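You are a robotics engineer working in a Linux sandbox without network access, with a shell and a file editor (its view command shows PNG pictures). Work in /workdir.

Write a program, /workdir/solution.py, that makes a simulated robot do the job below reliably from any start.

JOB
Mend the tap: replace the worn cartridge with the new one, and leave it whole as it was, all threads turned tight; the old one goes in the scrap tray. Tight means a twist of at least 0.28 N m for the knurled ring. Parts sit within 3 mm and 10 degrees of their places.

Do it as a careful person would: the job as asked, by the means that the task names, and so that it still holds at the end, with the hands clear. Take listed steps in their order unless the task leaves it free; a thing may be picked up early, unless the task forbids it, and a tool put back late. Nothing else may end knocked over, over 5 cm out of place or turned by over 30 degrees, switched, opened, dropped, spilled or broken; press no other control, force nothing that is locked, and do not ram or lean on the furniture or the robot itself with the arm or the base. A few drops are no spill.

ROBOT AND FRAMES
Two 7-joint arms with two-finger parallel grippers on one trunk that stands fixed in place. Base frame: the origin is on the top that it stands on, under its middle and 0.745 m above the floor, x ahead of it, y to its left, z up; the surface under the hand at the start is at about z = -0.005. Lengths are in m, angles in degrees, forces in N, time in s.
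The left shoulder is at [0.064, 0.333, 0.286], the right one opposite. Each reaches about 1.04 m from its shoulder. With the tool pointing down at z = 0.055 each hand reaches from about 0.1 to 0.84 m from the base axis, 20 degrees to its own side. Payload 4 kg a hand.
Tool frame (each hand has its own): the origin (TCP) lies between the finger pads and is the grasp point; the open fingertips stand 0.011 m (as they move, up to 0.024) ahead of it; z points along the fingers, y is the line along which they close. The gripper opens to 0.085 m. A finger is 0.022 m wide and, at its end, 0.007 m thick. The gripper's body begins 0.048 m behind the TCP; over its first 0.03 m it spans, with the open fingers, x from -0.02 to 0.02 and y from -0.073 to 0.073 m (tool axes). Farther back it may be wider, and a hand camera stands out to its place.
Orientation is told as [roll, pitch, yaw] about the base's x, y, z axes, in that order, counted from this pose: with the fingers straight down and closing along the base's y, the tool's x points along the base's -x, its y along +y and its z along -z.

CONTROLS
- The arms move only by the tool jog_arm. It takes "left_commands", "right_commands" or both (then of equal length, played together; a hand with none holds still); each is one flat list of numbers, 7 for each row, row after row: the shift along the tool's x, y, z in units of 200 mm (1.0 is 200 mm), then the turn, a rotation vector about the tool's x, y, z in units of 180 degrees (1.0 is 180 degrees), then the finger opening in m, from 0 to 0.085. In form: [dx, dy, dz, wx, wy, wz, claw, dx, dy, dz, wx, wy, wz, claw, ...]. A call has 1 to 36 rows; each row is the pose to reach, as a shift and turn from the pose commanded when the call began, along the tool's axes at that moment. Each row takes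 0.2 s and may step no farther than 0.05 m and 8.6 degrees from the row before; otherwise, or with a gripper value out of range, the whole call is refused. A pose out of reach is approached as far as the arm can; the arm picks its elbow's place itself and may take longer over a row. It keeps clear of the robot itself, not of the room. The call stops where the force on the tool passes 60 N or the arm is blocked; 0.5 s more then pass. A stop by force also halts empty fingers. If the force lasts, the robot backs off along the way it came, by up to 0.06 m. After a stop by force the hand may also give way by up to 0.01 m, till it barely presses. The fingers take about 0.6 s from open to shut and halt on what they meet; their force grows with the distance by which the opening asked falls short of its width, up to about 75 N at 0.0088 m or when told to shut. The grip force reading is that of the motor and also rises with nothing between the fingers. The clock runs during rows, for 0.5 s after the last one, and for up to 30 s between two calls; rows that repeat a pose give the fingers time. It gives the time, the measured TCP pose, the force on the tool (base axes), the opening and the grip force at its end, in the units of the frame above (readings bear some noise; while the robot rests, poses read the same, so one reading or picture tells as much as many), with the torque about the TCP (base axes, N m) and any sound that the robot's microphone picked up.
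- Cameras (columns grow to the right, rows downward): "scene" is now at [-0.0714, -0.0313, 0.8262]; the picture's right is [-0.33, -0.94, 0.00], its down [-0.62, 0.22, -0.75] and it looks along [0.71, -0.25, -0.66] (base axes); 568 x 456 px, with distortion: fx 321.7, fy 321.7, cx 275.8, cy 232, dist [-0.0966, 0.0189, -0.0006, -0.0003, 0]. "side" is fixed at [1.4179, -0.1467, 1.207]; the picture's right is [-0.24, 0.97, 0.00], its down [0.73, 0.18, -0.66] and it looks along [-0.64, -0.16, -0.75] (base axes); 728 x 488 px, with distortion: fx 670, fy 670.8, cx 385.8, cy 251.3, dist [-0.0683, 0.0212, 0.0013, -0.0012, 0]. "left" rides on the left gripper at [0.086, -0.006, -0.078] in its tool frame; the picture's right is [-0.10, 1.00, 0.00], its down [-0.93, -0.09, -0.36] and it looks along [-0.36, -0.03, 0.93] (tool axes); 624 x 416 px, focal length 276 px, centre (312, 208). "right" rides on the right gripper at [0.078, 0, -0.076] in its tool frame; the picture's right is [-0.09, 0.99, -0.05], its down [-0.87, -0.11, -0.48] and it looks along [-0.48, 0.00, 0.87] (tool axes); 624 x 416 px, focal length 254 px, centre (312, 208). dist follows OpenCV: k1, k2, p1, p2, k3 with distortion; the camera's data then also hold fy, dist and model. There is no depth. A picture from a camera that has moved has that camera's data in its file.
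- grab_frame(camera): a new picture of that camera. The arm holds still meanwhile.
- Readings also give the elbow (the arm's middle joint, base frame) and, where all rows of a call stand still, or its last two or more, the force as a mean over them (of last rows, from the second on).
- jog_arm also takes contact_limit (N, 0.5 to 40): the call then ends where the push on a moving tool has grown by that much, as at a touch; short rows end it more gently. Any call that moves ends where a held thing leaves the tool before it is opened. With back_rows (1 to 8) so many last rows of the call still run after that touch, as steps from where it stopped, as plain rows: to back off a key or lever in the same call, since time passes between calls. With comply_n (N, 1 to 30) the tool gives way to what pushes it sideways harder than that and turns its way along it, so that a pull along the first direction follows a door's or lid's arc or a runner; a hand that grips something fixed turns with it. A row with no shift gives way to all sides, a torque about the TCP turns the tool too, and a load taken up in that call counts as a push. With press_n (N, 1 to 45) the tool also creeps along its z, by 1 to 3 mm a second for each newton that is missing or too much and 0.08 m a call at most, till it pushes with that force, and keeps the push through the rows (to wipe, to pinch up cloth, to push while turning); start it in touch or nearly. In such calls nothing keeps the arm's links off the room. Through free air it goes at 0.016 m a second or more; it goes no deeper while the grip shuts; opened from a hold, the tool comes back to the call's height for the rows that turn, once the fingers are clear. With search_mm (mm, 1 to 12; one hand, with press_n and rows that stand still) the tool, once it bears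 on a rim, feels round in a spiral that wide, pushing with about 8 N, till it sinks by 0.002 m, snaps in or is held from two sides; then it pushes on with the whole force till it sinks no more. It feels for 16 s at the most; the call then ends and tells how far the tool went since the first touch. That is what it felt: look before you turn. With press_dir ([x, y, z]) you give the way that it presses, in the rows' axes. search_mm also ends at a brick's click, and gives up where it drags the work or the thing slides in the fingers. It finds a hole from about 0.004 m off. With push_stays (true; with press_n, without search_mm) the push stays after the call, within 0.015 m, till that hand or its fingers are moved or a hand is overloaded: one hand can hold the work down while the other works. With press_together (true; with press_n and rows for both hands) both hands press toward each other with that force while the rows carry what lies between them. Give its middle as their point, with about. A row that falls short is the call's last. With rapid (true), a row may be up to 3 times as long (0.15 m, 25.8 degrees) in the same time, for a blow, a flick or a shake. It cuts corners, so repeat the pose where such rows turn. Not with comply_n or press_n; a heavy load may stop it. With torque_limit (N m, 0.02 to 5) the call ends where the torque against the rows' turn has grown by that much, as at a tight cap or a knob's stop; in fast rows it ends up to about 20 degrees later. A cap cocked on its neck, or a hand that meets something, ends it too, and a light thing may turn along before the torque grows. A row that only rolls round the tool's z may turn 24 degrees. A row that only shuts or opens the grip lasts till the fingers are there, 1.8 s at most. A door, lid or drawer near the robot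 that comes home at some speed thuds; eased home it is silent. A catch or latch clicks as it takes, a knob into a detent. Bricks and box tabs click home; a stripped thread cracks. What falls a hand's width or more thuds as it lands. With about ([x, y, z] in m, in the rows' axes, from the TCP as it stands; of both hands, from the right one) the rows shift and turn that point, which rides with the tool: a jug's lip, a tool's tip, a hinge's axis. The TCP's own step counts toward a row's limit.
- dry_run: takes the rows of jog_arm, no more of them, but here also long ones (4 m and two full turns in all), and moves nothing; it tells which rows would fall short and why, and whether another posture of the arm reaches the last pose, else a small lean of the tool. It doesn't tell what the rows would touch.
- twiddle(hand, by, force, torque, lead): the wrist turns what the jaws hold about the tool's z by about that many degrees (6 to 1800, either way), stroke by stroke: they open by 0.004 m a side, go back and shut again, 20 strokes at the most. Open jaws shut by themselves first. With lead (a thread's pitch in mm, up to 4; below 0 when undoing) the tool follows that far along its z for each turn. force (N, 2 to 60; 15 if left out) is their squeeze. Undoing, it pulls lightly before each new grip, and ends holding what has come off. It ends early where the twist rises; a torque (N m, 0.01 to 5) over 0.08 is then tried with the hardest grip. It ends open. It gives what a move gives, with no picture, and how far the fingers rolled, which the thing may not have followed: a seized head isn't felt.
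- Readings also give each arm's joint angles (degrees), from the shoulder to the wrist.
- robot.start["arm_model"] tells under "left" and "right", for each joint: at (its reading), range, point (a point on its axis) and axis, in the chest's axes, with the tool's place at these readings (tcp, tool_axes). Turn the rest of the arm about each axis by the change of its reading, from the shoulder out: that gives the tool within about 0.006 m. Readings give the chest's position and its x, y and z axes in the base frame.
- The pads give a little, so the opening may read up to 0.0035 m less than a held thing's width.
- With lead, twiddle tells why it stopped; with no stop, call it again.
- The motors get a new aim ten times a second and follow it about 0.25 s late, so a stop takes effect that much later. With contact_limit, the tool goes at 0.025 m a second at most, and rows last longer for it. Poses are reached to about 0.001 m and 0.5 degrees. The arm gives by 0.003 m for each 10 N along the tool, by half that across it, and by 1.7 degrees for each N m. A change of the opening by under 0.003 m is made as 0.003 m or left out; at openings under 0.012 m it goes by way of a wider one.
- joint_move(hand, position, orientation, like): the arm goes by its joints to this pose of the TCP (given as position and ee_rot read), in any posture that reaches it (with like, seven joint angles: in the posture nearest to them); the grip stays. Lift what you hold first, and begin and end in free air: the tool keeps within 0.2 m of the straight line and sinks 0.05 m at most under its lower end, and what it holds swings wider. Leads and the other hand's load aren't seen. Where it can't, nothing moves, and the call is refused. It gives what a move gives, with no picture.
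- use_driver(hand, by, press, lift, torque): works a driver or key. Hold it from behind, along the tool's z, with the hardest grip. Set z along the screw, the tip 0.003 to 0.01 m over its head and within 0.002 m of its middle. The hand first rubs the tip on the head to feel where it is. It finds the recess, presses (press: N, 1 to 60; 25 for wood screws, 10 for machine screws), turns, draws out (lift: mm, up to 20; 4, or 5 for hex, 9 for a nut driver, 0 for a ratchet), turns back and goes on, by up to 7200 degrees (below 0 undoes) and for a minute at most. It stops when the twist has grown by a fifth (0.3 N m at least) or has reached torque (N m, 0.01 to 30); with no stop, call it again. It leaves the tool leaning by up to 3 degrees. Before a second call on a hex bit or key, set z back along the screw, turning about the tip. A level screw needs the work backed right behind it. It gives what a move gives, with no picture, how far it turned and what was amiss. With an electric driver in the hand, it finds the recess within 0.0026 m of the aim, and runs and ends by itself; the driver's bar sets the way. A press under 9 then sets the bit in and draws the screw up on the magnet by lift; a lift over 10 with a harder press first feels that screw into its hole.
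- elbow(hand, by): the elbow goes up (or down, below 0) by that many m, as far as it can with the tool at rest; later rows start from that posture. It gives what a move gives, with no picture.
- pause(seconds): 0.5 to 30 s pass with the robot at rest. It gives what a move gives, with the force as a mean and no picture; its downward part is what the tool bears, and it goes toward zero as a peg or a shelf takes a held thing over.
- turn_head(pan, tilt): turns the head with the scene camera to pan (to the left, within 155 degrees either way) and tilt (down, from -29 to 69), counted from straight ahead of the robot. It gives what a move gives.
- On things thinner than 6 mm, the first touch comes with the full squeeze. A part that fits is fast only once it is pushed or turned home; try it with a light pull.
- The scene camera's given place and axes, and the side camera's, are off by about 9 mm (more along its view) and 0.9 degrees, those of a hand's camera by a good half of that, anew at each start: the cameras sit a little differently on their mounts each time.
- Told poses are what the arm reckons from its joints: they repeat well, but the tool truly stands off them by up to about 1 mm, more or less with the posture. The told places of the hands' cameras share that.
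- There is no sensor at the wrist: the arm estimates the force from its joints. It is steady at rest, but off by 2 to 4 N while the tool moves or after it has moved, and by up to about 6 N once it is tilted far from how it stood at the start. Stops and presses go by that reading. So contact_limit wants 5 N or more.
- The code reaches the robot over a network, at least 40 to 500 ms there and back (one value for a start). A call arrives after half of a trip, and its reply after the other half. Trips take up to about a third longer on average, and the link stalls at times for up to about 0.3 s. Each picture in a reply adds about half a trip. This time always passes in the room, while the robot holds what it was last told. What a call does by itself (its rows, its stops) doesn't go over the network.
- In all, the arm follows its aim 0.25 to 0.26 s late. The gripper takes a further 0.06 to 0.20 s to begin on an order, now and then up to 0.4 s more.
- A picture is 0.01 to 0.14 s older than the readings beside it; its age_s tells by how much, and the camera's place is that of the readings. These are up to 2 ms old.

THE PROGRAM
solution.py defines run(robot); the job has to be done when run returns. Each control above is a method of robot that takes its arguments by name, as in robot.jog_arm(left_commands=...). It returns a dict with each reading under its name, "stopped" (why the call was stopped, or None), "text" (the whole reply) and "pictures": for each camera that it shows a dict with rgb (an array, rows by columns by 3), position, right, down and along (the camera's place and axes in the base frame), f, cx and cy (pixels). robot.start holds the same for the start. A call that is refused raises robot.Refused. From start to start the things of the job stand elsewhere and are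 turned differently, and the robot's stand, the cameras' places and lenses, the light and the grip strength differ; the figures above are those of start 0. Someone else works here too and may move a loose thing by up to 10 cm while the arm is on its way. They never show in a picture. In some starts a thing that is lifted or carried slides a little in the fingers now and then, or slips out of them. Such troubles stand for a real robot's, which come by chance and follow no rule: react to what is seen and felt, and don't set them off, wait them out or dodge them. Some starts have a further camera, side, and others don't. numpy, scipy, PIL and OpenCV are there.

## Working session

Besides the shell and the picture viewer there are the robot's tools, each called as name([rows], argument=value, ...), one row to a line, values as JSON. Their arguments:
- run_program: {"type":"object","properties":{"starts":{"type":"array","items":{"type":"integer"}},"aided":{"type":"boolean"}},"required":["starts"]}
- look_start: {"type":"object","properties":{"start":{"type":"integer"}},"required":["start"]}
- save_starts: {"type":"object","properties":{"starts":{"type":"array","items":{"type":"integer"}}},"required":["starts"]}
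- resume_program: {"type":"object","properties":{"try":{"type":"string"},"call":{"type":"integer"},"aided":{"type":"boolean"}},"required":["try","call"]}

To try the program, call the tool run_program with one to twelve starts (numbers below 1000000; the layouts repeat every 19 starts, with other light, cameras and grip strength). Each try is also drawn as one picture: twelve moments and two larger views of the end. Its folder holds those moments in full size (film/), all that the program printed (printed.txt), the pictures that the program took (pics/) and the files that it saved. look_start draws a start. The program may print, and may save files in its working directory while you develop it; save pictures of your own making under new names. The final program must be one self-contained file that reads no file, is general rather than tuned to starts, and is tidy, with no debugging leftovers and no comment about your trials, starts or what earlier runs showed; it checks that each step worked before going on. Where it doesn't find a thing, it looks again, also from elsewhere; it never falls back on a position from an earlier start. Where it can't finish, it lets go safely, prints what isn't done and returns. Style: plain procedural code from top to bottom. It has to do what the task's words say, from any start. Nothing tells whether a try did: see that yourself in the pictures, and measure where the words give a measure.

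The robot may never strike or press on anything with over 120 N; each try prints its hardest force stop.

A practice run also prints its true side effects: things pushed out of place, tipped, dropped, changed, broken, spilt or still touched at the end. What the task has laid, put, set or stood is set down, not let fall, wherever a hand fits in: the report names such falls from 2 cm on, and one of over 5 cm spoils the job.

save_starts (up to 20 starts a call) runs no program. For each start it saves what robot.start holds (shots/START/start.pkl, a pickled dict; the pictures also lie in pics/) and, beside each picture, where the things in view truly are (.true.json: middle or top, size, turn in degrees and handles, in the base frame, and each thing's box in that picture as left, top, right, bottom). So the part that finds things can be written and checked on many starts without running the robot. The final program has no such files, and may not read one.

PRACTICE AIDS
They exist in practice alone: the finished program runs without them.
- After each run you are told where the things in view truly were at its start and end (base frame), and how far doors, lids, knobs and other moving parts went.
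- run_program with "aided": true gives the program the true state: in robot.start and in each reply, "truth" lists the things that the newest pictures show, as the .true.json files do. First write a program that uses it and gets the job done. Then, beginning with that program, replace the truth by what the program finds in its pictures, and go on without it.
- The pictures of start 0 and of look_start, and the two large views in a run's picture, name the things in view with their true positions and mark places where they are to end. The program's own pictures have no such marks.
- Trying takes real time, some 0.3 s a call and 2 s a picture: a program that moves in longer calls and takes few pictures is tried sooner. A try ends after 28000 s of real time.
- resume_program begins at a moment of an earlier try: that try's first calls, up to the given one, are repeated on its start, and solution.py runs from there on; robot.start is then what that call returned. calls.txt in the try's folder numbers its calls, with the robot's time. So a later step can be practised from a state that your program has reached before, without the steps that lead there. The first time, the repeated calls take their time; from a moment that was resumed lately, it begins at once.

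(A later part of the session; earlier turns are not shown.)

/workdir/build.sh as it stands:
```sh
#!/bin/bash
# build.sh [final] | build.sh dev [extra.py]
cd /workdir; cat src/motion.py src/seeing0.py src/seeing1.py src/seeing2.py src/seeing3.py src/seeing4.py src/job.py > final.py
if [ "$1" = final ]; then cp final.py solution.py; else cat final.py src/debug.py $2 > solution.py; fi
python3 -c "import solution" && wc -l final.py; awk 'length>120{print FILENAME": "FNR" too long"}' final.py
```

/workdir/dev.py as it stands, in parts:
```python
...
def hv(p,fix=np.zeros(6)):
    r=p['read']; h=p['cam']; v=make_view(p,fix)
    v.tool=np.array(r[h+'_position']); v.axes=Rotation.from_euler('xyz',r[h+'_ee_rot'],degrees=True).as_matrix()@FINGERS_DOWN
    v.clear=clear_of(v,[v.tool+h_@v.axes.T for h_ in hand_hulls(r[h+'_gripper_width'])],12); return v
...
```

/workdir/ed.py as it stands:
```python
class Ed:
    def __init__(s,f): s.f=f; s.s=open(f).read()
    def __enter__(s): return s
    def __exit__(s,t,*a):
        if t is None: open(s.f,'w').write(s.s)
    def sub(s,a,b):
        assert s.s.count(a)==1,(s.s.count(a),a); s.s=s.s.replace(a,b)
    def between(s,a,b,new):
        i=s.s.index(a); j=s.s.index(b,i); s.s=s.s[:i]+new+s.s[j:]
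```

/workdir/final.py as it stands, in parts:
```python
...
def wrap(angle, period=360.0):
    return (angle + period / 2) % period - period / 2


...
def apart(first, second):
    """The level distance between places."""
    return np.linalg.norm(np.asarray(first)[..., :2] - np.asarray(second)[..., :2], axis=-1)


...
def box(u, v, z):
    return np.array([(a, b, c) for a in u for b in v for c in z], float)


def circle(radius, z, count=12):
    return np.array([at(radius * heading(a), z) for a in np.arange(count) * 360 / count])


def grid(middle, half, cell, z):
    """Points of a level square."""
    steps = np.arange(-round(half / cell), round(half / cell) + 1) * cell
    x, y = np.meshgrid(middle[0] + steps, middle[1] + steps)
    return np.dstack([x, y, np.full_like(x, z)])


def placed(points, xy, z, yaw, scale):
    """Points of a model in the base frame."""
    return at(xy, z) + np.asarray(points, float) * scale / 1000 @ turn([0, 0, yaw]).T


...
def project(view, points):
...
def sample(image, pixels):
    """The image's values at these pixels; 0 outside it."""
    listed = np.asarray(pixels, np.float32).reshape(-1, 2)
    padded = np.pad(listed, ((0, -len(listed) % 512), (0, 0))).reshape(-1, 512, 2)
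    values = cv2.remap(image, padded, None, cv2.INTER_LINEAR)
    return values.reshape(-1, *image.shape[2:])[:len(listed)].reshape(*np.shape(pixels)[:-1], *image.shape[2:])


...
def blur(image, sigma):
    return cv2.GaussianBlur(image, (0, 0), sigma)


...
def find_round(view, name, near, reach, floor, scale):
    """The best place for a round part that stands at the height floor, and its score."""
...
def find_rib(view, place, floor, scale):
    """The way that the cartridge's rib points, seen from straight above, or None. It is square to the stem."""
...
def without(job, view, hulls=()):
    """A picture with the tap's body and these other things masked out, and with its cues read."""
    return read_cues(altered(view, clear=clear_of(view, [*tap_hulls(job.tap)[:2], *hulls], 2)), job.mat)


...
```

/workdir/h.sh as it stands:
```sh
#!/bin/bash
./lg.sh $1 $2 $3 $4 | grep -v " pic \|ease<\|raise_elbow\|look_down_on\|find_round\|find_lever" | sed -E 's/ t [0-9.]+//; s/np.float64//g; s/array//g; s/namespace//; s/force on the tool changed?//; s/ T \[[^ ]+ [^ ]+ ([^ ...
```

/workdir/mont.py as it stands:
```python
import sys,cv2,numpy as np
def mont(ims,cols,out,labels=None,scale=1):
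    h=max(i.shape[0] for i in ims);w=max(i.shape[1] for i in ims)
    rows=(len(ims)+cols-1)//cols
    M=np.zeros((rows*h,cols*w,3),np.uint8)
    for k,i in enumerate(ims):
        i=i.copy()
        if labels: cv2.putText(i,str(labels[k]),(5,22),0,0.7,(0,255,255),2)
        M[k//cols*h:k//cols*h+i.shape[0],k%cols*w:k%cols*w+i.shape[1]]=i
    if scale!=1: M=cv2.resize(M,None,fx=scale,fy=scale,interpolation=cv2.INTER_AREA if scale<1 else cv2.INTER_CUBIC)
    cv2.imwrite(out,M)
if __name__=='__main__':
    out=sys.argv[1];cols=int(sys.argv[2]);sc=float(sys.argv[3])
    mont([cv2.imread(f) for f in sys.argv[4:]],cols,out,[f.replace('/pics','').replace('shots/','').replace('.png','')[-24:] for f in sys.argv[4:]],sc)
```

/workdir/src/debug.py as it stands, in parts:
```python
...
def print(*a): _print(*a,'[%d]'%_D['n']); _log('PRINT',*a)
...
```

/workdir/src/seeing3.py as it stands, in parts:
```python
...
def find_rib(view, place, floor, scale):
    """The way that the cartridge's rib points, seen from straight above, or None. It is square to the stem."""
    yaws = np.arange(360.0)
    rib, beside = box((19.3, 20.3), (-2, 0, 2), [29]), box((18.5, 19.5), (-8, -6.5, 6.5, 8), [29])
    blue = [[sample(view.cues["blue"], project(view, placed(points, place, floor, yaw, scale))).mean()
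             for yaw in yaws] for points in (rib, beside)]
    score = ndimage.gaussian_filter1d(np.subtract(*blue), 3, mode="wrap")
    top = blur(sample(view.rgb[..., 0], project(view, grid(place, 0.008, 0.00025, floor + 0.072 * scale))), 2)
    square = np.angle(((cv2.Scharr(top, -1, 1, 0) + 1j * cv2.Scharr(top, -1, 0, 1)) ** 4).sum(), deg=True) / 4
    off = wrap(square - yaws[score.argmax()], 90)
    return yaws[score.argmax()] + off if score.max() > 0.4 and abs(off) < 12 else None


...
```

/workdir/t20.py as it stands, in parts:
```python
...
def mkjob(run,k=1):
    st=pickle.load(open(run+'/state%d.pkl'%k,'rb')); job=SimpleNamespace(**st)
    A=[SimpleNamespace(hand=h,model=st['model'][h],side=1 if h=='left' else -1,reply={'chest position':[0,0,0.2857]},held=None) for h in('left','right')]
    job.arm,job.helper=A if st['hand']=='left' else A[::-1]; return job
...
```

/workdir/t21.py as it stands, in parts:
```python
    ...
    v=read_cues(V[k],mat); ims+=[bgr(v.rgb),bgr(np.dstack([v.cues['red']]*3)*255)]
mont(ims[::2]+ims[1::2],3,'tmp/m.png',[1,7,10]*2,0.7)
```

```bash
cd /workdir && grep -n "spot\|find_round\|find_rib\|has_colour\|examine\|locate" runs/036_start108/log.txt | grep -i "cartridge\|rib\|examine" | sed -E 's/np.float64//g; s/array//g; s/namespace//; s/([0-9]\.[0-9]{4})[0-9]+/\1/g' | cut -c1-200 | head -60
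```

```text
3:## find_round ('new cartridge', (([ 0.5584, -0.0933]), (0.5932)))
4:## spot ('new cartridge', (place=([ 0.5584, -0.0933]), yaw=None))
38:## find_round ('new cartridge', (([ 0.2724, -0.6504]), (0.0735)))
39:## spot ('new cartridge', None)
40:## find_round ('new cartridge', (([ 0.5748, -0.0825]), (0.7185)))
41:## spot ('new cartridge', (place=([ 0.5748, -0.0825]), yaw=None))
291:## find_round ('new cartridge', (([ 0.5755, -0.0832]), (0.9383)))
292:## spot ('new cartridge', (place=([ 0.5755, -0.0832]), yaw=None))
295:## find_round ('new cartridge', (([ 0.5755, -0.083 ]), (0.9404)))
296:## spot ('new cartridge', (place=([ 0.5755, -0.083 ]), yaw=None))
299:## find_round ('new cartridge', (([ 0.5755, -0.083 ]), (0.9417)))
300:## spot ('new cartridge', (place=([ 0.5755, -0.083 ]), yaw=None))
303:## find_round ('new cartridge', (([ 0.5753, -0.0827]), (0.9386)))
304:## spot ('new cartridge', (place=([ 0.5753, -0.0827]), yaw=None))
307:## find_round ('new cartridge', (([ 0.5753, -0.083 ]), (0.9365)))
308:## spot ('new cartridge', (place=([ 0.5753, -0.083 ]), yaw=None))
311:## find_round ('new cartridge', (([ 0.5755, -0.0827]), (0.9386)))
312:## spot ('new cartridge', (place=([ 0.5755, -0.0827]), yaw=None))
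315:## find_round ('new cartridge', (([ 0.5753, -0.0829]), (0.9419)))
316:## spot ('new cartridge', (place=([ 0.5753, -0.0829]), yaw=None))
319:## find_round ('new cartridge', (([ 0.5756, -0.0829]), (0.9399)))
320:## spot ('new cartridge', (place=([ 0.5756, -0.0829]), yaw=None))
323:## find_round ('new cartridge', (([ 0.5751, -0.0826]), (0.9426)))
324:## spot ('new cartridge', (place=([ 0.5751, -0.0826]), yaw=None))
327:## find_round ('new cartridge', (([ 0.5754, -0.0838]), (0.6639)))
328:## spot ('new cartridge', (place=([ 0.5754, -0.0838]), yaw=None))
331:## find_round ('new cartridge', (([ 0.5754, -0.0828]), (0.9395)))
332:## spot ('new cartridge', (place=([ 0.5754, -0.0828]), yaw=None))
335:## find_round ('new cartridge', (([ 0.5754, -0.0831]), (0.9394)))
336:## spot ('new cartridge', (place=([ 0.5754, -0.0831]), yaw=None))
339:## find_round ('new cartridge', (([ 0.5655, -0.1012]), (0.2258)))
340:## spot ('new cartridge', None)
343:## find_round ('new cartridge', (([ 0.6371, -0.2139]), (0.1405)))
344:## spot ('new cartridge', None)
347:## find_round ('new cartridge', (([ 0.4043, -0.4177]), (0.0952)))
348:## spot ('new cartridge', None)
351:## find_round ('new cartridge', (([ 0.3816, -0.5147]), (0.1311)))
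352:## spot ('new cartridge', None)
393:309 pic right look<look_down_on<examine
395:311 pic right look<look_down_on<examine
397:313 pic right look<look_down_on<examine
399:315 pic right look<look_down_on<examine
400:## examine ('new cartridge', (0.0), ([ 0.3935, -0.505 ,  0.0342]), ([-0.0837, -0.3365,  0.9379]), ([ 0.9124, -0.4043, -0.0637]))
402:317 pic right look<look_down_on<examine
404:319 pic right look<look_down_on<examine
406:321 pic right look<look_down_on<examine
408:323 pic right look<look_down_on<examine
409:## examine ('new cartridge', (-0.0), ([ 0.6201, -0.6059,  0.0317]), ([ 0.4372,  0.8773, -0.1979]), ([-0.783 ,  0.2631, -0.5636]))
412:326 pic right look<look_down_on<examine
414:328 pic right look<look_down_on<examine
416:330 pic right look<look_down_on<examine
418:332 pic right look<look_down_on<examine
419:## examine ('new cartridge', (-0.0), ([0.6855, 0.1176, 0.057 ]), ([ 0.1236,  0.2326, -0.9647]), ([-0.2948, -0.9197, -0.2595]))
421:334 pic right look<look_down_on<examine
423:336 pic right look<look_down_on<examine
425:338 pic right look<look_down_on<examine
427:340 pic right look<look_down_on<examine
428:## examine ('new cartridge', (0.3), ([ 0.5752, -0.0832,  0.0379]), ([0., 0., 1.]), ([ 0.9876, -0.1572,  0.    ]))
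450:## find_round ('new cartridge', (([ 0.51  , -0.0943]), (0.9396)))
451:## spot ('new cartridge', (place=([ 0.51  , -0.0943]), yaw=None))
```

```bash
cd /workdir && cat dev.py && sed -n 286,300p runs/036_start108/log.txt | cut -c1-80 && cat > t30.py <<'E'
from t20 import *
import glob
run='runs/036_start108'; job=mkjob(run); ims=[]
for f in sorted(glob.glob(run+'/p*.pkl')):
    n=int(f[-7:-4])
    if not (243<n<256 or 358<n<364): continue
    p=pickle.load(open(f,'rb')); s=p['state']; job.tap=tap=s['tap']; view=without(job,hv(p,s['fix']))
    t=[t for t in p['truth'] if t['name'].startswith('new')]
    if not t: continue
    t=t[0]; place,sc=find_round(view,'new cartridge',t['centre'][:2],0.02,tap.floor,tap.scale); floor,scale=tap.floor,tap.scale
    yaws = np.arange(360.0)
    rib, beside = box((19.3, 20.3), (-2, 0, 2), [29]), box((18.5, 19.5), (-8, -6.5, 6.5, 8), [29])
    blue = [[sample(view.cues["blue"], project(view, placed(points, place, floor, yaw, scale))).mean() for yaw in yaws] for points in (rib, beside)]
    score = ndimage.gaussian_filter1d(np.subtract(*blue), 3, mode="wrap")
    top = blur(sample(view.rgb[..., 0], project(view, grid(place, 0.008, 0.00025, floor + 0.072 * scale))), 2)
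    square = np.angle(((cv2.Scharr(top, -1, 1, 0) + 1j * cv2.Scharr(top, -1, 0, 1)) ** 4).sum(), deg=True) / 4
    print(n,'true',t['yaw'],'rib',yaws[score.argmax()],round(score.max(),2),'square',round(square,1),'scale',round(scale,3),t['size'])
    px=project(view,grid(place,0.03,0.00025,floor+0.029*scale))
    ims.append(np.vstack([sample(view.rgb,px),np.dstack([sample(view.cues['blue'],px)*255]*3)]))
cv2.imwrite('tmp/m.png',np.uint8(np.hstack(ims[:6]))[...,::-1])
E
python3 t30.py
```

```text
import glob,pickle,json,os,sys,time
import numpy as np,cv2
from mont import mont
np.set_printoptions(precision=2,suppress=True,linewidth=170)
for f in ['src/motion.py']+sorted(glob.glob('src/seeing*.py')): exec(compile(open(f).read(),f,'exec'))
def shot(i):
    s=pickle.load(open(f'shots/{i}/start.pkl','rb')); T={}
    for f in glob.glob(f'shots/{i}/pics/*.true.json'):
        j=json.load(open(f))
        for t in (j if isinstance(j,list) else j.get('things',[])): T[t['name']]=t
    return s,T
def pics(d):
    o=[]
    for f in sorted(glob.glob(d+'/p[0-9]*.pkl')):
        p=pickle.load(open(f,'rb')); p['n']=int(f.split('/p')[-1][:-4]); p['T']={t['name']:t for t in p.get('truth') or [] if 'centre' in t or t['name'] not in [u['name'] for u in p['truth'] if 'centre' in u]}; o.append(p)
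    return o
def bgr(a): return np.ascontiguousarray(np.clip(a,0,255).astype(np.uint8)[:,:,::-1])
RUNS=sorted(glob.glob('runs/021*'))
def hv(p,fix=np.zeros(6)):
    r=p['read']; h=p['cam']; v=make_view(p,fix)
    v.tool=np.array(r[h+'_position']); v.axes=Rotation.from_euler('xyz',r[h+'_ee_rot'],degrees=True).as_matrix()@FINGERS_DOWN
    v.clear=clear_of(v,[v.tool+h_@v.axes.T for h_ in hand_hulls(r[h+'_gripper_width'])],12); return v
def true_tap(P,p=None):
    T=P[1]['T']; m=T['new cartridge']['foot_top_z'][0] if 'new cartridge' in T else P[0]['T']['new cartridge']['foot_top_z'][0]; s=(T['tap lever']['foot_top_z'][1]-m)/0.1665
    s=np.mean([T['mixer tap']['size'][1]/0.170,T['mixer tap']['size'][0]/0.2,s])
    if p is None: return SimpleNamespace(place=np.array(T['chrome dome']['centre'][:2]),floor=m,yaw=T['chrome dome']['yaw']-90,scale=s)
    t=p['T'].get('mixer tap',T['mixer tap']); a=t['yaw']-90
    return SimpleNamespace(place=np.array(t['centre'][:2])-0.0352*s*heading(a),floor=m,yaw=a,scale=s)
CAL=pickle.load(open('tmp/cal.pkl','rb')) if os.path.exists('tmp/cal.pkl') else {}
def true_tray(P): return [t for p in P for t in p['truth'] or [] if 'tray' in t['name'] and 'top' in t][0]
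248 pic right look<look_down_on<locate
## spot ('tray', namespace(place=array([ 0.7118, -0.0743]), yaw=77.0053787231445
## STAGE put the new cartridge in 248 
249 move<travel<look_down_on t 505.7 [509.9 -118.7 230.5] [-0.2 6.5 -154.6] F [-
250 pic right look<look_down_on<locate
## find_round ('new cartridge', (array([ 0.5755, -0.0832]), np.float64(0.9383105
## spot ('new cartridge', namespace(place=array([ 0.5755, -0.0832]), yaw=None))
251 move<travel<look_down_on t 508.8 [549.8 -152.2 230.3] [0.0 6.3 -114.2] F [-0
252 pic right look<look_down_on<locate
## find_round ('new cartridge', (array([ 0.5755, -0.083 ]), np.float64(0.9404335
## spot ('new cartridge', namespace(place=array([ 0.5755, -0.083 ]), yaw=None))
253 move<travel<look_down_on t 513.0 [502.6 -68.7 231.2] [0.1 6.5 165.6] F [-0.3
254 pic right look<look_down_on<locate
## find_round ('new cartridge', (array([ 0.5755, -0.083 ]), np.float64(0.9417663
## spot ('new cartridge', namespace(place=array([ 0.5755, -0.083 ]), yaw=None))
248 true -48.0 rib 35.0 0.46 square 37.6 scale 0.928 [0.032, 0.035, 0.067]
250 true -48.0 rib 221.0 0.33 square 42.4 scale 0.928 [0.032, 0.035, 0.067]
252 true -48.0 rib 222.0 0.36 square 40.6 scale 0.928 [0.032, 0.035, 0.067]
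254 true -48.0 rib 220.0 0.24 square 42.2 scale 0.928 [0.032, 0.035, 0.067]
360 true -42.0 rib 228.0 0.18 square -41.4 scale 0.928 [0.032, 0.035, 0.067]
362 true -42.0 rib 229.0 0.19 square -41.9 scale 0.928 [0.032, 0.035, 0.067]
```

View /workdir/tmp/m.png

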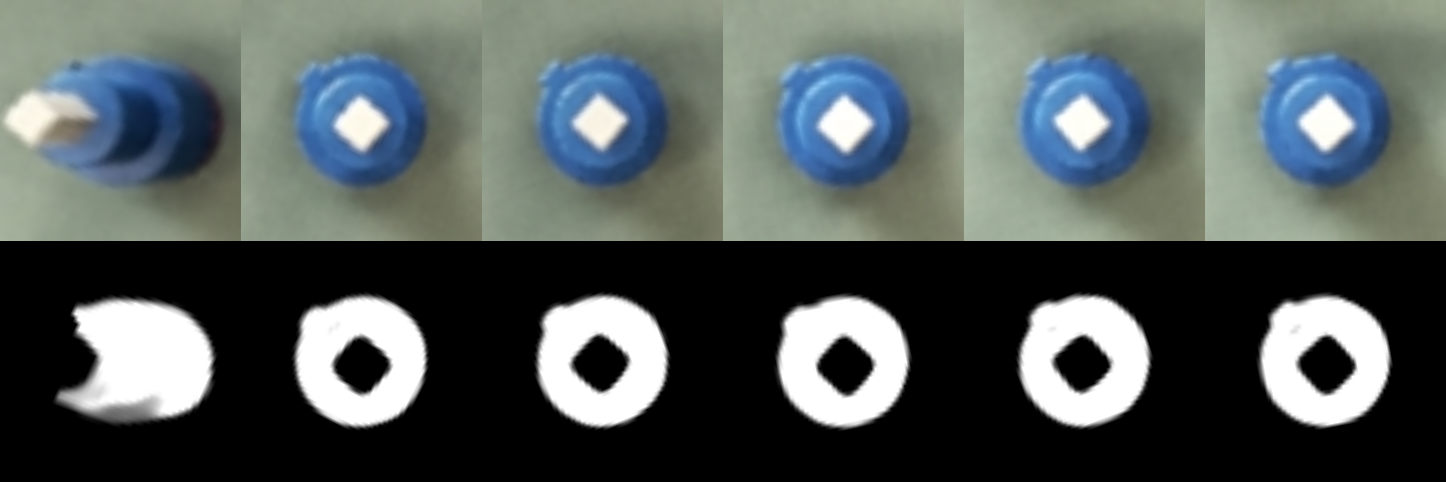

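```bash
cd /workdir && cat > t31.py <<'E'
from t20 import *
import glob
def rib2(view, place, floor, scale):
    top = blur(sample(view.rgb[..., 0], project(view, grid(place, 0.008, 0.00025, floor + 0.072 * scale))), 2)
    square = np.angle(((cv2.Scharr(top, -1, 1, 0) + 1j * cv2.Scharr(top, -1, 0, 1)) ** 4).sum(), deg=True) / 4
    rims = placed([circle(radius, 29, 360) for radius in np.arange(15, 24, 0.25)], place, floor, 0, scale)
    radius = sample(view.cues["blue"], project(view, rims)).sum(0) * 0.25
    bump = ndimage.gaussian_filter1d(radius - ndimage.median_filter(radius, 75, mode="wrap"), 4, mode="wrap")
    a=bump.argmax(); second=bump[abs(wrap(np.arange(360)-a))>40].max()
    return a,bump.max(),second,wrap(square-a,90)
def one(run):
    try: job=mkjob(run)
    except Exception: return []
    out=[]
    for f in sorted(glob.glob(run+'/p*.pkl')):
        p=pickle.load(open(f,'rb')); s=p.get('state')
        if not s or 'locate' not in p.get('who',''): continue
        t=[t for t in p['truth'] or [] if t['name'].startswith('new') and 'centre' in t]
        if not t or t[0]['tilt']>3 or t[0]['centre'][2]>0.07: continue
        t=t[0]
        d=apart(p['position'],t['centre'])
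        if d>0.09: continue
        job.tap=tap=s['tap']; view=without(job,hv(p,s['fix']))
        place,sc=find_round(view,'new cartridge',t['centre'][:2],0.02,tap.floor,tap.scale)
        a,b,sec,off=rib2(view,place,tap.floor,tap.scale); old=find_rib(view,place,tap.floor,tap.scale)
        out.append((run[5:],f[-7:-4],round(d,3),round(sc,2),round(float(wrap(a+off-t['yaw']+90)),1),round(float(b),2),round(float(sec),2),round(float(off),1),None if old is None else round(float(wrap(old-t['yaw']+90)),1)))
    return out
if __name__=='__main__':
    R=[r for r in sorted(glob.glob('runs/0[23]*')) if os.path.exists(r+'/state1.pkl')]
    O=sum(Pool(2).map(one,R,1),[]); pickle.dump(O,open('tmp/rib.pkl','wb'))
    near=[o for o in O if o[2]<0.025]; print(len(R),len(O),len(near))
    print('bump pct',np.percentile([o[5] for o in near],[0,5,50,95]),'second',np.percentile([o[6] for o in near],[50,95,100]),'err',np.percentile([abs(o[4]) for o in near],[50,95,100]),'off',np.percentile([abs(o[7]) for o in near],[50,95,100]))
    for o in sorted(near,key=lambda o:o[5])[:8]: print(*o)
    print('far'); 
    for o in [o for o in O if o[2]>=0.025][:40]: print(*o)
E
timeout 550 python3 t31.py
```

```text
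69 177 168
bump pct [1.22 1.5  2.09 2.61] second [0.17 0.34 0.63] err [0.5 1.4 2.2] off [1.3 3.4 5. ]
036_start108 465 0.008 0.94 2.2 1.22 0.3 2.2 None
036_start108 262 0.018 0.94 -0.3 1.37 0.21 0.7 None
036_start108 374 0.001 0.94 -0.1 1.4 0.09 -0.1 None
036_start108 449 0.002 0.94 0.3 1.42 0.15 -1.7 None
031_start92 237 0.024 0.93 0.4 1.43 0.14 -4.6 0.4
036_start108 461 0.001 0.94 0.6 1.43 0.1 2.6 None
036_start108 467 0.001 0.94 -0.4 1.46 0.17 1.6 None
036_start108 534 0.002 0.94 -0.9 1.46 0.13 3.1 None
far
025_start38 066 0.052 0.89 -1.0 1.72 0.14 -0.0 -1.0
025_start38 090 0.053 0.88 -1.9 1.77 0.21 -1.9 -1.9
025_start38 114 0.054 0.88 -2.3 1.63 0.15 0.7 None
029_start71 315 0.052 0.83 2.9 2.46 0.46 2.9 None
036_start108 370 0.05 0.82 -1.8 1.91 0.23 -1.8 None
036_start108 457 0.049 0.81 0.0 2.05 0.39 0.0 None
036_start108 546 0.049 0.81 -2.2 2.07 0.2 -0.2 None
036_start108 635 0.049 0.82 -2.0 2.22 0.21 -2.0 None
036_start108 724 0.049 0.82 -1.8 2.23 0.23 -1.8 None
```

```bash
cd /workdir && cp -r src old/src_036 && python3 - <<'E'
from ed import Ed
with Ed('src/seeing3.py') as e:
    e.sub('''    yaws = np.arange(360.0)
    rib, beside = box((19.3, 20.3), (-2, 0, 2), [29]), box((18.5, 19.5), (-8, -6.5, 6.5, 8), [29])
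    blue = [[sample(view.cues["blue"], project(view, placed(points, place, floor, yaw, scale))).mean()
             for yaw in yaws] for points in (rib, beside)]
    score = ndimage.gaussian_filter1d(np.subtract(*blue), 3, mode="wrap")
''','''    rims = placed([circle(radius, 29, 360) for radius in np.arange(15, 24, 0.25)], place, floor, 0, scale)
    extent = sample(view.cues["blue"], project(view, rims)).sum(0) * 0.25
    bulge = ndimage.gaussian_filter1d(extent - ndimage.median_filter(extent, 75, mode="wrap"), 4, mode="wrap")
''')
    e.sub('''    off = wrap(square - yaws[score.argmax()], 90)
    return yaws[score.argmax()] + off if score.max() > 0.4 and abs(off) < 12 else None
''','''    off = wrap(square - bulge.argmax(), 90)
    return bulge.argmax() + off if bulge.max() > 0.8 and abs(off) < 12 else None
''')
E
cat > t32.py <<'E'
from t31 import *
for r in ['runs/036_start108','runs/036_start100']:
    print([o[-1] for o in one(r)][:14])
E
python3 t32.py; ./build.sh final; tail -3 solution.py
```

```text
[0.4, -1.4, 0.2, 0.2, 0.4, -0.4, -0.3, -0.6, 0.3, 0.0, -0.7, 0.8, 0.6, 0.1]
[1.0]
1850 final.py
            print("Not done: " + "; ".join(title for title, *_ in STEPS[done:]) + ".")
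            return
    print("The tap is mended, and the worn cartridge is in the tray.")
```

run_program(starts=[114,115,116,117,118,119,120,121,122,123,124,127])

```text
start 114: the program ran to its end; ended at 849 s after 554 calls; force stops 0; side effects: none; picture: runs/037_start114/film.png
truly, at the start (base frame, m): new cartridge middle [0.829, -0.392, 0.038], turned -100.0 degrees; chrome dome middle [0.607, -0.399, 0.127], turned 46.0 degrees; tap lever middle [0.63, -0.421, 0.154], turned 46.0 degrees; scrap tray top [0.767, -0.267, 0.006], turned 38.0 degrees; tap leaflet middle [0.436, -0.155, 0.131], turned 56.0 degrees
truly, at the end (base frame, m): new cartridge middle [0.61, -0.4, 0.117], turned 46.0 degrees; chrome dome middle [0.609, -0.399, 0.127], turned -164.0 degrees; tap lever middle [0.633, -0.421, 0.154], turned 47.0 degrees; worn cartridge middle [0.769, -0.266, 0.042], turned -175.0 degrees; scrap tray top [0.768, -0.267, 0.006], turned 38.0 degrees; mixer tap middle [0.634, -0.423, 0.06], turned 46.0 degrees; tap repair board middle [0.636, -0.439, -0.001], turned 51.0 degrees; scrap tray middle [0.768, -0.267, 0.013], turned 38.0 degrees; tap leaflet middle [0.436, -0.155, 0.131], turned 56.0 degrees
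The tap is mended, and the worn cartridge is in the tray.

start 115: the program ran to its end; ended at 910 s after 551 calls; force stops 0; side effects: none; picture: runs/037_start115/film.png
truly, at the start (base frame, m): new cartridge middle [0.773, -0.265, 0.033], turned -171.0 degrees; chrome dome middle [0.601, -0.33, 0.12], turned 44.0 degrees; tap lever middle [0.623, -0.353, 0.146], turned 44.0 degrees; scrap tray top [0.715, -0.166, 0.002], turned -43.0 degrees; tap leaflet middle [0.366, -0.099, 0.13], turned 39.0 degrees
truly, at the end (base frame, m): new cartridge middle [0.605, -0.332, 0.11], turned 44.0 degrees; chrome dome middle [0.604, -0.331, 0.12], turned -172.0 degrees; tap lever middle [0.626, -0.353, 0.146], turned 44.0 degrees; worn cartridge middle [0.716, -0.165, 0.037], turned -166.0 degrees; scrap tray top [0.716, -0.166, 0.002], turned -43.0 degrees; mixer tap middle [0.627, -0.355, 0.054], turned 44.0 degrees; tap repair board middle [0.621, -0.369, -0.005], turned 56.0 degrees; scrap tray middle [0.716, -0.166, 0.009], turned -43.0 degrees; tap leaflet middle [0.366, -0.099, 0.13], turned 39.0 degrees
The tap is mended, and the worn cartridge is in the tray.

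start 116: the program ran to its end; ended at 953 s after 527 calls; force stops 0; side effects: none; picture: runs/037_start116/film.png
truly, at the start (base frame, m): new cartridge middle [0.576, 0.22, 0.039], turned 103.0 degrees; chrome dome middle [0.423, -0.022, 0.123], turned 100.0 degrees; tap lever middle [0.453, -0.016, 0.148], turned 100.0 degrees; scrap tray top [0.356, 0.231, 0.009], turned 79.0 degrees; mixer tap middle [0.456, -0.016, 0.059], turned 100.0 degrees; tap leaflet middle [0.154, 0.057, 0.121], turned 91.0 degrees; tap repair board middle [0.455, -0.016, 0.002], turned 90.0 degrees; scrap tray middle [0.356, 0.231, 0.016], turned 79.0 degrees
truly, at the end (base frame, m): new cartridge middle [0.425, -0.022, 0.113], turned 101.0 degrees; chrome dome middle [0.424, -0.022, 0.123], turned 41.0 degrees; tap lever middle [0.454, -0.017, 0.148], turned 101.0 degrees; worn cartridge middle [0.357, 0.23, 0.043], turned -7.0 degrees; scrap tray top [0.357, 0.231, 0.009], turned 79.0 degrees; mixer tap middle [0.456, -0.016, 0.059], turned 100.0 degrees; tap repair board middle [0.456, -0.016, 0.002], turned 90.0 degrees; scrap tray middle [0.357, 0.231, 0.016], turned 79.0 degrees; tap leaflet middle [0.154, 0.057, 0.121], turned 91.0 degrees
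Trying to take the lever off: the lever slipped.
The tap is mended, and the worn cartridge is in the tray.

start 117: the program ran to its end; ended at 716 s after 428 calls; force stops 0; side effects: none; picture: runs/037_start117/film.png
truly, at the start (base frame, m): new cartridge middle [0.658, -0.179, 0.038], turned 135.0 degrees; chrome dome middle [0.405, -0.3, 0.125], turned 41.0 degrees; tap lever middle [0.425, -0.324, 0.151], turned 41.0 degrees; scrap tray top [0.556, -0.153, 0.007], turned 35.0 degrees; tap leaflet middle [0.303, -0.08, 0.128], turned 34.0 degrees; mixer tap middle [0.427, -0.326, 0.059], turned 41.0 degrees; scrap tray middle [0.556, -0.153, 0.014], turned 35.0 degrees; tap repair board middle [0.415, -0.35, 0.0], turned 37.0 degrees
truly, at the end (base frame, m): new cartridge middle [0.407, -0.301, 0.115], turned 41.0 degrees; chrome dome middle [0.406, -0.3, 0.125], turned 161.0 degrees; tap lever middle [0.427, -0.324, 0.151], turned 41.0 degrees; worn cartridge middle [0.557, -0.152, 0.042], turned -162.0 degrees; scrap tray top [0.556, -0.153, 0.007], turned 35.0 degrees; mixer tap middle [0.428, -0.326, 0.059], turned 41.0 degrees; tap repair board middle [0.416, -0.35, 0.0], turned 37.0 degrees; tap leaflet middle [0.303, -0.08, 0.128], turned 34.0 degrees; scrap tray middle [0.556, -0.153, 0.014], turned 35.0 degrees
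The tap is mended, and the worn cartridge is in the tray.

start 118: the program ran to its end; ended at 704 s after 429 calls; force stops 0; side effects: none; picture: runs/037_start118/film.png
truly, at the start (base frame, m): new cartridge middle [0.748, -0.273, 0.037], turned 46.0 degrees; chrome dome middle [0.561, -0.305, 0.122], turned 45.0 degrees; tap lever middle [0.583, -0.327, 0.148], turned 45.0 degrees; scrap tray top [0.748, -0.139, 0.007], turned 62.0 degrees; tap leaflet middle [0.348, -0.044, 0.138], turned 61.0 degrees
truly, at the end (base frame, m): new cartridge middle [0.563, -0.306, 0.112], turned 43.0 degrees; chrome dome middle [0.562, -0.305, 0.122], turned 165.0 degrees; tap lever middle [0.584, -0.327, 0.148], turned 45.0 degrees; worn cartridge middle [0.75, -0.136, 0.041], turned -164.0 degrees; scrap tray top [0.749, -0.139, 0.007], turned 62.0 degrees; mixer tap middle [0.585, -0.329, 0.057], turned 44.0 degrees; tap repair board middle [0.565, -0.347, -0.001], turned 48.0 degrees; tap leaflet middle [0.348, -0.044, 0.138], turned 61.0 degrees; scrap tray middle [0.749, -0.139, 0.014], turned 62.0 degrees
The tap is mended, and the worn cartridge is in the tray.

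start 119: the program ran to its end; ended at 506 s after 252 calls; force stops 5, the hardest at 90 N; side effects: none; picture: runs/037_start119/film.png
truly, at the start (base frame, m): new cartridge middle [0.603, 0.009, 0.032], turned 114.0 degrees; chrome dome middle [0.506, -0.113, 0.121], turned 78.0 degrees; tap lever middle [0.537, -0.12, 0.147], turned 78.0 degrees; scrap tray top [0.515, 0.108, 0.0], turned -75.0 degrees; tap leaflet middle [0.232, 0.046, 0.127], turned 68.0 degrees; scrap tray middle [0.515, 0.108, 0.007], turned -75.0 degrees; mixer tap middle [0.54, -0.121, 0.054], turned 78.0 degrees
truly, at the end (base frame, m): new cartridge middle [0.603, 0.009, 0.032], turned 114.0 degrees; chrome dome middle [0.504, -0.114, 0.121], turned 77.0 degrees; tap lever middle [0.23, -0.253, 0.004], turned -139.0 degrees; worn cartridge middle [0.506, -0.115, 0.11], turned 77.0 degrees; scrap tray top [0.515, 0.108, 0.0], turned -75.0 degrees; tap leaflet middle [0.205, 0.034, 0.127], turned 54.0 degrees; mixer tap middle [0.538, -0.122, 0.054], turned 77.0 degrees; tap repair board middle [0.547, -0.139, -0.007], turned 76.0 degrees
Trying to take the lever off: the lever slipped.
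Trying to take the lever off: the arm was stopped in row 7 (right hand): the force on the tool passed its limit at 88 N (the readings are from after the stop); the commanded pose is now the measured one.
Trying to take the lever off: the arm was stopped in row 9 (right hand): the force on the tool passed its limit at 86 N (the readings are from after the stop); the commanded pose is now the measured one.
Trying to take the lever off: the arm was stopped in row 9 (right hand): the force on the tool passed its limit at 90 N (the readings are from after the stop); the commanded pose is now the measured one.
Trying to take the lever off: the arm was stopped in row 9 (right hand): the force on the tool passed its limit at 75 N (the readings are from after the stop); the commanded pose is now the measured one.
Trying to take the lever off: the arm was stopped in row 10 (right hand): the force on the tool passed its limit at 81 N (the readings are from after the stop); the commanded pose is now the measured one.
Not done: take the lever off; take the dome off; unscrew the ring; put the worn cartridge in the tray; put the new cartridge in; screw the ring tight; put the dome on; put the lever on; check the whole tap.

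start 120: the program ran to its end; ended at 858 s after 490 calls; force stops 0; side effects: none; picture: runs/037_start120/film.png
truly, at the start (base frame, m): new cartridge middle [0.664, -0.264, 0.041], turned 91.0 degrees; chrome dome middle [0.414, -0.356, 0.132], turned 45.0 degrees; tap lever middle [0.438, -0.379, 0.16], turned 45.0 degrees; scrap tray top [0.589, -0.134, 0.008], turned 139.0 degrees; tap leaflet middle [0.258, -0.067, 0.125], turned 62.0 degrees; scrap tray middle [0.589, -0.134, 0.015], turned 139.0 degrees; mixer tap middle [0.439, -0.381, 0.063], turned 45.0 degrees; tap repair board middle [0.453, -0.366, 0.0], turned 44.0 degrees
truly, at the end (base frame, m): new cartridge middle [0.415, -0.36, 0.122], turned 46.0 degrees; chrome dome middle [0.414, -0.359, 0.132], turned -167.0 degrees; tap lever middle [0.438, -0.383, 0.16], turned 45.0 degrees; worn cartridge middle [0.588, -0.133, 0.045], turned -159.0 degrees; scrap tray top [0.59, -0.135, 0.008], turned 140.0 degrees; mixer tap middle [0.439, -0.385, 0.063], turned 45.0 degrees; tap repair board middle [0.454, -0.367, 0.0], turned 44.0 degrees; tap leaflet middle [0.258, -0.067, 0.125], turned 62.0 degrees; scrap tray middle [0.59, -0.135, 0.015], turned 140.0 degrees
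The tap is mended, and the worn cartridge is in the tray.

start 121: the program ran to its end; ended at 757 s after 434 calls; force stops 0; side effects: none; picture: runs/037_start121/film.png
truly, at the start (base frame, m): new cartridge middle [0.417, 0.47, 0.041], turned 71.0 degrees; chrome dome middle [0.405, 0.245, 0.125], turned 123.0 degrees; tap lever middle [0.43, 0.261, 0.15], turned 123.0 degrees; scrap tray top [0.223, 0.402, 0.01], turned -120.0 degrees; tap leaflet middle [0.264, 0.022, 0.128], turned 130.0 degrees; scrap tray middle [0.223, 0.402, 0.017], turned -120.0 degrees; mixer tap middle [0.432, 0.263, 0.061], turned 123.0 degrees
truly, at the end (base frame, m): new cartridge middle [0.406, 0.246, 0.115], turned 126.0 degrees; chrome dome middle [0.405, 0.245, 0.125], turned 69.0 degrees; tap lever middle [0.43, 0.262, 0.15], turned 123.0 degrees; worn cartridge middle [0.212, 0.398, 0.044], turned 26.0 degrees; scrap tray top [0.223, 0.402, 0.01], turned -120.0 degrees; mixer tap middle [0.433, 0.263, 0.061], turned 123.0 degrees; tap repair board middle [0.464, 0.262, 0.003], turned 132.0 degrees; scrap tray middle [0.223, 0.402, 0.017], turned -120.0 degrees; tap leaflet middle [0.264, 0.022, 0.128], turned 130.0 degrees
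The tap is mended, and the worn cartridge is in the tray.

start 122: the program ran to its end; ended at 723 s after 437 calls; force stops 0; side effects: none; picture: runs/037_start122/film.png
truly, at the start (base frame, m): new cartridge middle [0.68, 0.117, 0.042], turned 131.0 degrees; chrome dome middle [0.446, -0.078, 0.13], turned 80.0 degrees; tap lever middle [0.478, -0.083, 0.156], turned 80.0 degrees; scrap tray top [0.538, 0.115, 0.01], turned -120.0 degrees; tap leaflet middle [0.193, 0.039, 0.131], turned 83.0 degrees; mixer tap middle [0.48, -0.083, 0.063], turned 80.0 degrees; tap repair board middle [0.508, -0.079, 0.003], turned 79.0 degrees; scrap tray middle [0.538, 0.115, 0.017], turned -120.0 degrees
truly, at the end (base frame, m): new cartridge middle [0.449, -0.078, 0.12], turned 80.0 degrees; chrome dome middle [0.447, -0.078, 0.13], turned -136.0 degrees; tap lever middle [0.479, -0.082, 0.156], turned 81.0 degrees; worn cartridge middle [0.536, 0.116, 0.046], turned -136.0 degrees; scrap tray top [0.538, 0.116, 0.01], turned -120.0 degrees; mixer tap middle [0.481, -0.083, 0.063], turned 80.0 degrees; tap repair board middle [0.509, -0.079, 0.003], turned 79.0 degrees; tap leaflet middle [0.193, 0.039, 0.131], turned 83.0 degrees; scrap tray middle [0.538, 0.116, 0.017], turned -120.0 degrees
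The tap is mended, and the worn cartridge is in the tray.

start 123: the program ran to its end; ended at 684 s after 406 calls; force stops 0; side effects: none; picture: runs/037_start123/film.png
truly, at the start (base frame, m): new cartridge middle [0.621, -0.219, 0.035], turned 168.0 degrees; chrome dome middle [0.423, -0.25, 0.124], turned 41.0 degrees; tap lever middle [0.444, -0.274, 0.15], turned 41.0 degrees; scrap tray top [0.539, -0.024, 0.003], turned -149.0 degrees; scrap tray middle [0.539, -0.024, 0.01], turned -149.0 degrees; tap leaflet middle [0.205, -0.072, 0.124], turned 62.0 degrees; mixer tap middle [0.445, -0.276, 0.056], turned 41.0 degrees; tap repair board middle [0.459, -0.292, -0.004], turned 52.0 degrees
truly, at the end (base frame, m): new cartridge middle [0.42, -0.251, 0.113], turned 42.0 degrees; chrome dome middle [0.419, -0.249, 0.124], turned 161.0 degrees; tap lever middle [0.441, -0.273, 0.15], turned 43.0 degrees; worn cartridge middle [0.539, -0.022, 0.039], turned -162.0 degrees; scrap tray top [0.539, -0.024, 0.003], turned -149.0 degrees; mixer tap middle [0.443, -0.275, 0.056], turned 42.0 degrees; tap repair board middle [0.46, -0.292, -0.004], turned 52.0 degrees; tap leaflet middle [0.205, -0.072, 0.124], turned 62.0 degrees; scrap tray middle [0.539, -0.024, 0.01], turned -149.0 degrees
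The tap is mended, and the worn cartridge is in the tray.

start 124: the program ran to its end; ended at 883 s after 499 calls; force stops 0; side effects: none; picture: runs/037_start124/film.png
truly, at the start (base frame, m): new cartridge middle [0.713, 0.048, 0.035], turned -65.0 degrees; chrome dome middle [0.497, -0.096, 0.121], turned 70.0 degrees; tap lever middle [0.526, -0.106, 0.147], turned 70.0 degrees; scrap tray top [0.597, 0.095, 0.004], turned -83.0 degrees; scrap tray middle [0.597, 0.095, 0.011], turned -83.0 degrees; tap leaflet middle [0.231, -0.022, 0.117], turned 79.0 degrees; mixer tap middle [0.529, -0.107, 0.056], turned 70.0 degrees; tap repair board middle [0.553, -0.134, -0.003], turned 76.0 degrees
truly, at the end (base frame, m): new cartridge middle [0.5, -0.096, 0.111], turned 71.0 degrees; chrome dome middle [0.498, -0.096, 0.121], turned -157.0 degrees; tap lever middle [0.528, -0.106, 0.147], turned 71.0 degrees; worn cartridge middle [0.598, 0.097, 0.039], turned -145.0 degrees; scrap tray top [0.598, 0.094, 0.004], turned -83.0 degrees; mixer tap middle [0.53, -0.107, 0.056], turned 70.0 degrees; tap repair board middle [0.554, -0.134, -0.003], turned 76.0 degrees; tap leaflet middle [0.231, -0.022, 0.117], turned 79.0 degrees; scrap tray middle [0.598, 0.094, 0.011], turned -83.0 degrees
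Trying to unscrew the ring: the ring slipped.
The tap is mended, and the worn cartridge is in the tray.

start 127: the program ran to its end; ended at 895 s after 478 calls; force stops 0; side effects: none; picture: runs/037_start127/film.png
truly, at the start (base frame, m): new cartridge middle [0.574, -0.083, 0.039], turned -48.0 degrees; chrome dome middle [0.45, -0.254, 0.122], turned 57.0 degrees; tap lever middle [0.475, -0.27, 0.147], turned 57.0 degrees; scrap tray top [0.71, -0.075, 0.01], turned -13.0 degrees; scrap tray middle [0.71, -0.075, 0.017], turned -13.0 degrees; mixer tap middle [0.477, -0.271, 0.059], turned 57.0 degrees; tap leaflet middle [0.252, -0.028, 0.124], turned 66.0 degrees; tap repair board middle [0.497, -0.278, 0.003], turned 53.0 degrees
truly, at the end (base frame, m): new cartridge middle [0.453, -0.256, 0.112], turned 57.0 degrees; chrome dome middle [0.452, -0.255, 0.122], turned -172.0 degrees; tap lever middle [0.477, -0.271, 0.147], turned 57.0 degrees; worn cartridge middle [0.72, -0.076, 0.043], turned -159.0 degrees; scrap tray top [0.711, -0.076, 0.01], turned -13.0 degrees; mixer tap middle [0.479, -0.273, 0.059], turned 57.0 degrees; tap repair board middle [0.499, -0.279, 0.003], turned 53.0 degrees; tap leaflet middle [0.252, -0.028, 0.124], turned 66.0 degrees; scrap tray middle [0.711, -0.076, 0.017], turned -13.0 degrees
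The tap is mended, and the worn cartridge is in the tray.
```

View /workdir/runs/037_start119/film.png

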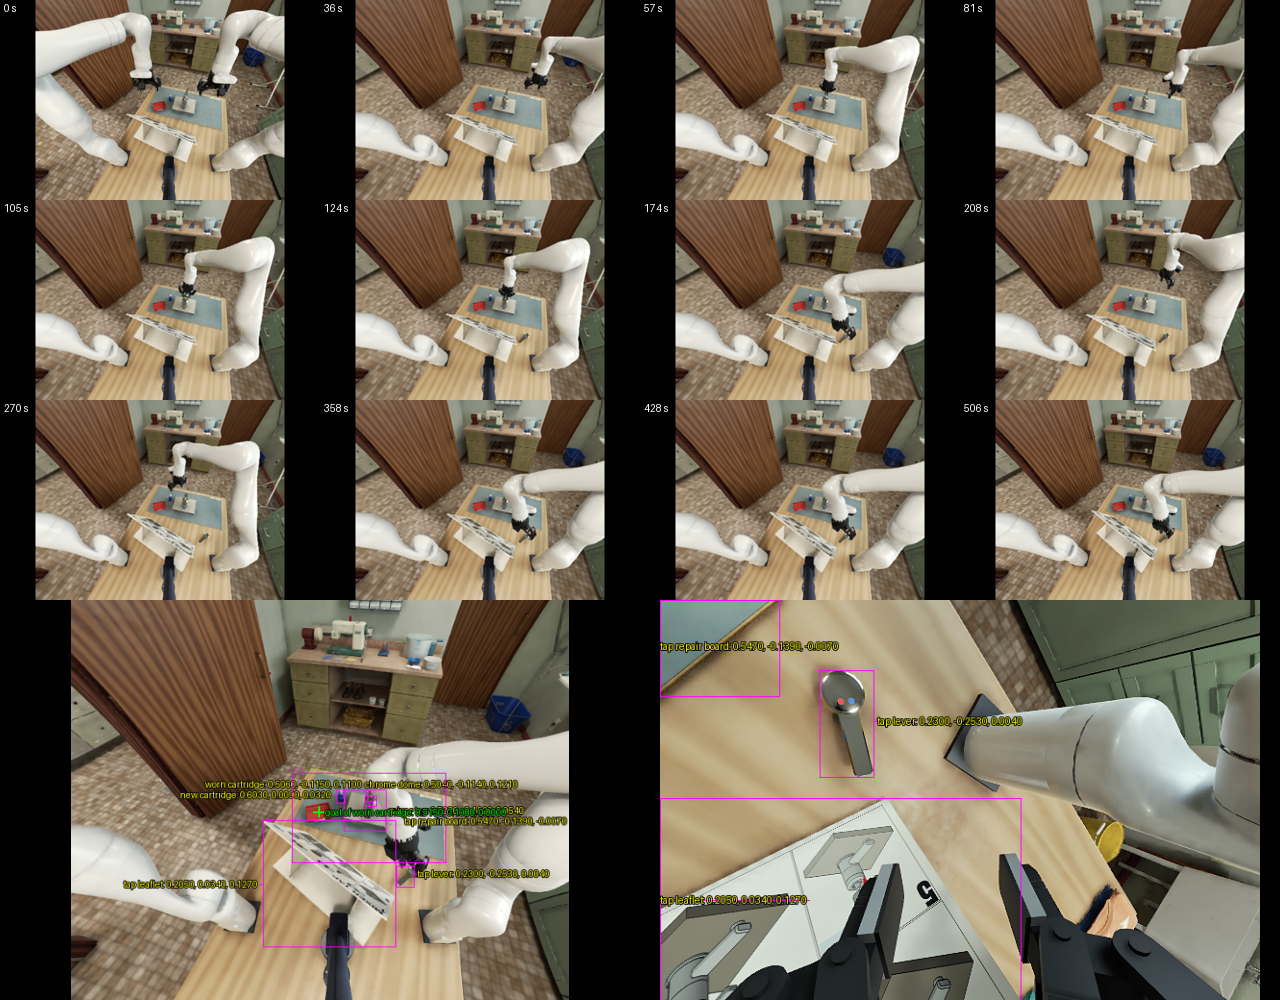

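```bash
cd /workdir; ls runs/037_start119 runs/037_start119/film; ls runs/037_start119/pics | grep png | tr '\n' ' '; sed -n 40,100p runs/037_start119/calls.txt | cut -c1-220
```

```text
runs/037_start119:
calls.txt
film
film.png
pics
printed.txt
solution.py

runs/037_start119/film:
00_0s.png
01_36s.png
02_57s.png
03_81s.png
04_105s.png
05_124s.png
06_174s.png
07_208s.png
08_270s.png
09_358s.png
10_428s.png
11_506s.png
000_left.png 000_right.png 000_scene.png 000_side.png 011_right.png 013_right.png 016_right.png 018_right.png 022_right.png 025_right.png 037_right.png 048_right.png 071_right.png 083_right.png 086_right.png 088_right.png 090_right.png 093_right.png 095_right.png 097_right.png 100_right.png 102_right.png 104_right.png 114_right.png 125_right.png 127_right.png 129_right.png 132_right.png 134_right.png 136_right.png 138_right.png 141_right.png 143_right.png 145_right.png 154_right.png 167_right.png 169_right.png 171_right.png 173_right.png 175_right.png 177_right.png 180_right.png 182_right.png 184_right.png 186_right.png 189_right.png 191_right.png 193_right.png 195_right.png 198_right.png 200_right.png 202_right.png 204_right.png 213_right.png 225_right.png 227_right.png 229_right.png 231_right.png 233_right.png 236_right.png 238_right.png 240_right.png 242_right.png 244_right.png 253_right.png 265_right.png 267_right.png 269_right.png 271_right.png 273_right.png 275_right.png 277_right.png 279_right.png 282_right.png 284_right.png 40 90.1 s jog_arm
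41 91.6 s jog_arm
42 93.1 s jog_arm
43 94.9 s jog_arm
44 97.2 s jog_arm
45 98.1 s jog_arm
46 100.1 s jog_arm
47 101.0 s jog_arm
48 105.1 s jog_arm
49 106.5 s jog_arm
50 108.6 s jog_arm
51 109.9 s jog_arm
52 110.8 s jog_arm
53 112.1 s jog_arm
54 114.2 s jog_arm
55 114.3 s grab_frame
56 115.8 s jog_arm
57 117.1 s jog_arm
58 120.6 s jog_arm
59 122.1 s jog_arm
60 123.6 s jog_arm
61 124.7 s jog_arm
62 126.0 s jog_arm
63 127.1 s jog_arm
64 129.4 s jog_arm
65 129.6 s grab_frame
66 131.7 s jog_arm
67 131.8 s grab_frame
68 134.4 s jog_arm
69 134.6 s grab_frame
70 137.2 s jog_arm
71 137.4 s grab_frame
72 139.8 s jog_arm
73 139.9 s grab_frame
74 142.3 s jog_arm
75 142.5 s grab_frame
76 145.9 s jog_arm
77 146.1 s grab_frame
78 148.3 s jog_arm
79 148.5 s grab_frame
80 150.7 s jog_arm
81 150.9 s grab_frame
82 152.9 s jog_arm
83 153.1 s grab_frame
84 173.8 s jog_arm
85 174.7 s jog_arm
86 176.8 s jog_arm
87 177.7 s jog_arm
88 179.2 s jog_arm
89 180.9 s jog_arm
90 184.3 s jog_arm
91 184.5 s grab_frame
92 186.0 s jog_arm
93 187.3 s jog_arm
94 190.8 s jog_arm
95 192.3 s jog_arm
96 193.8 s jog_arm
97 195.1 s jog_arm
98 196.4 s jog_arm
99 197.5 s jog_arm
100 199.8 s jog_arm
```

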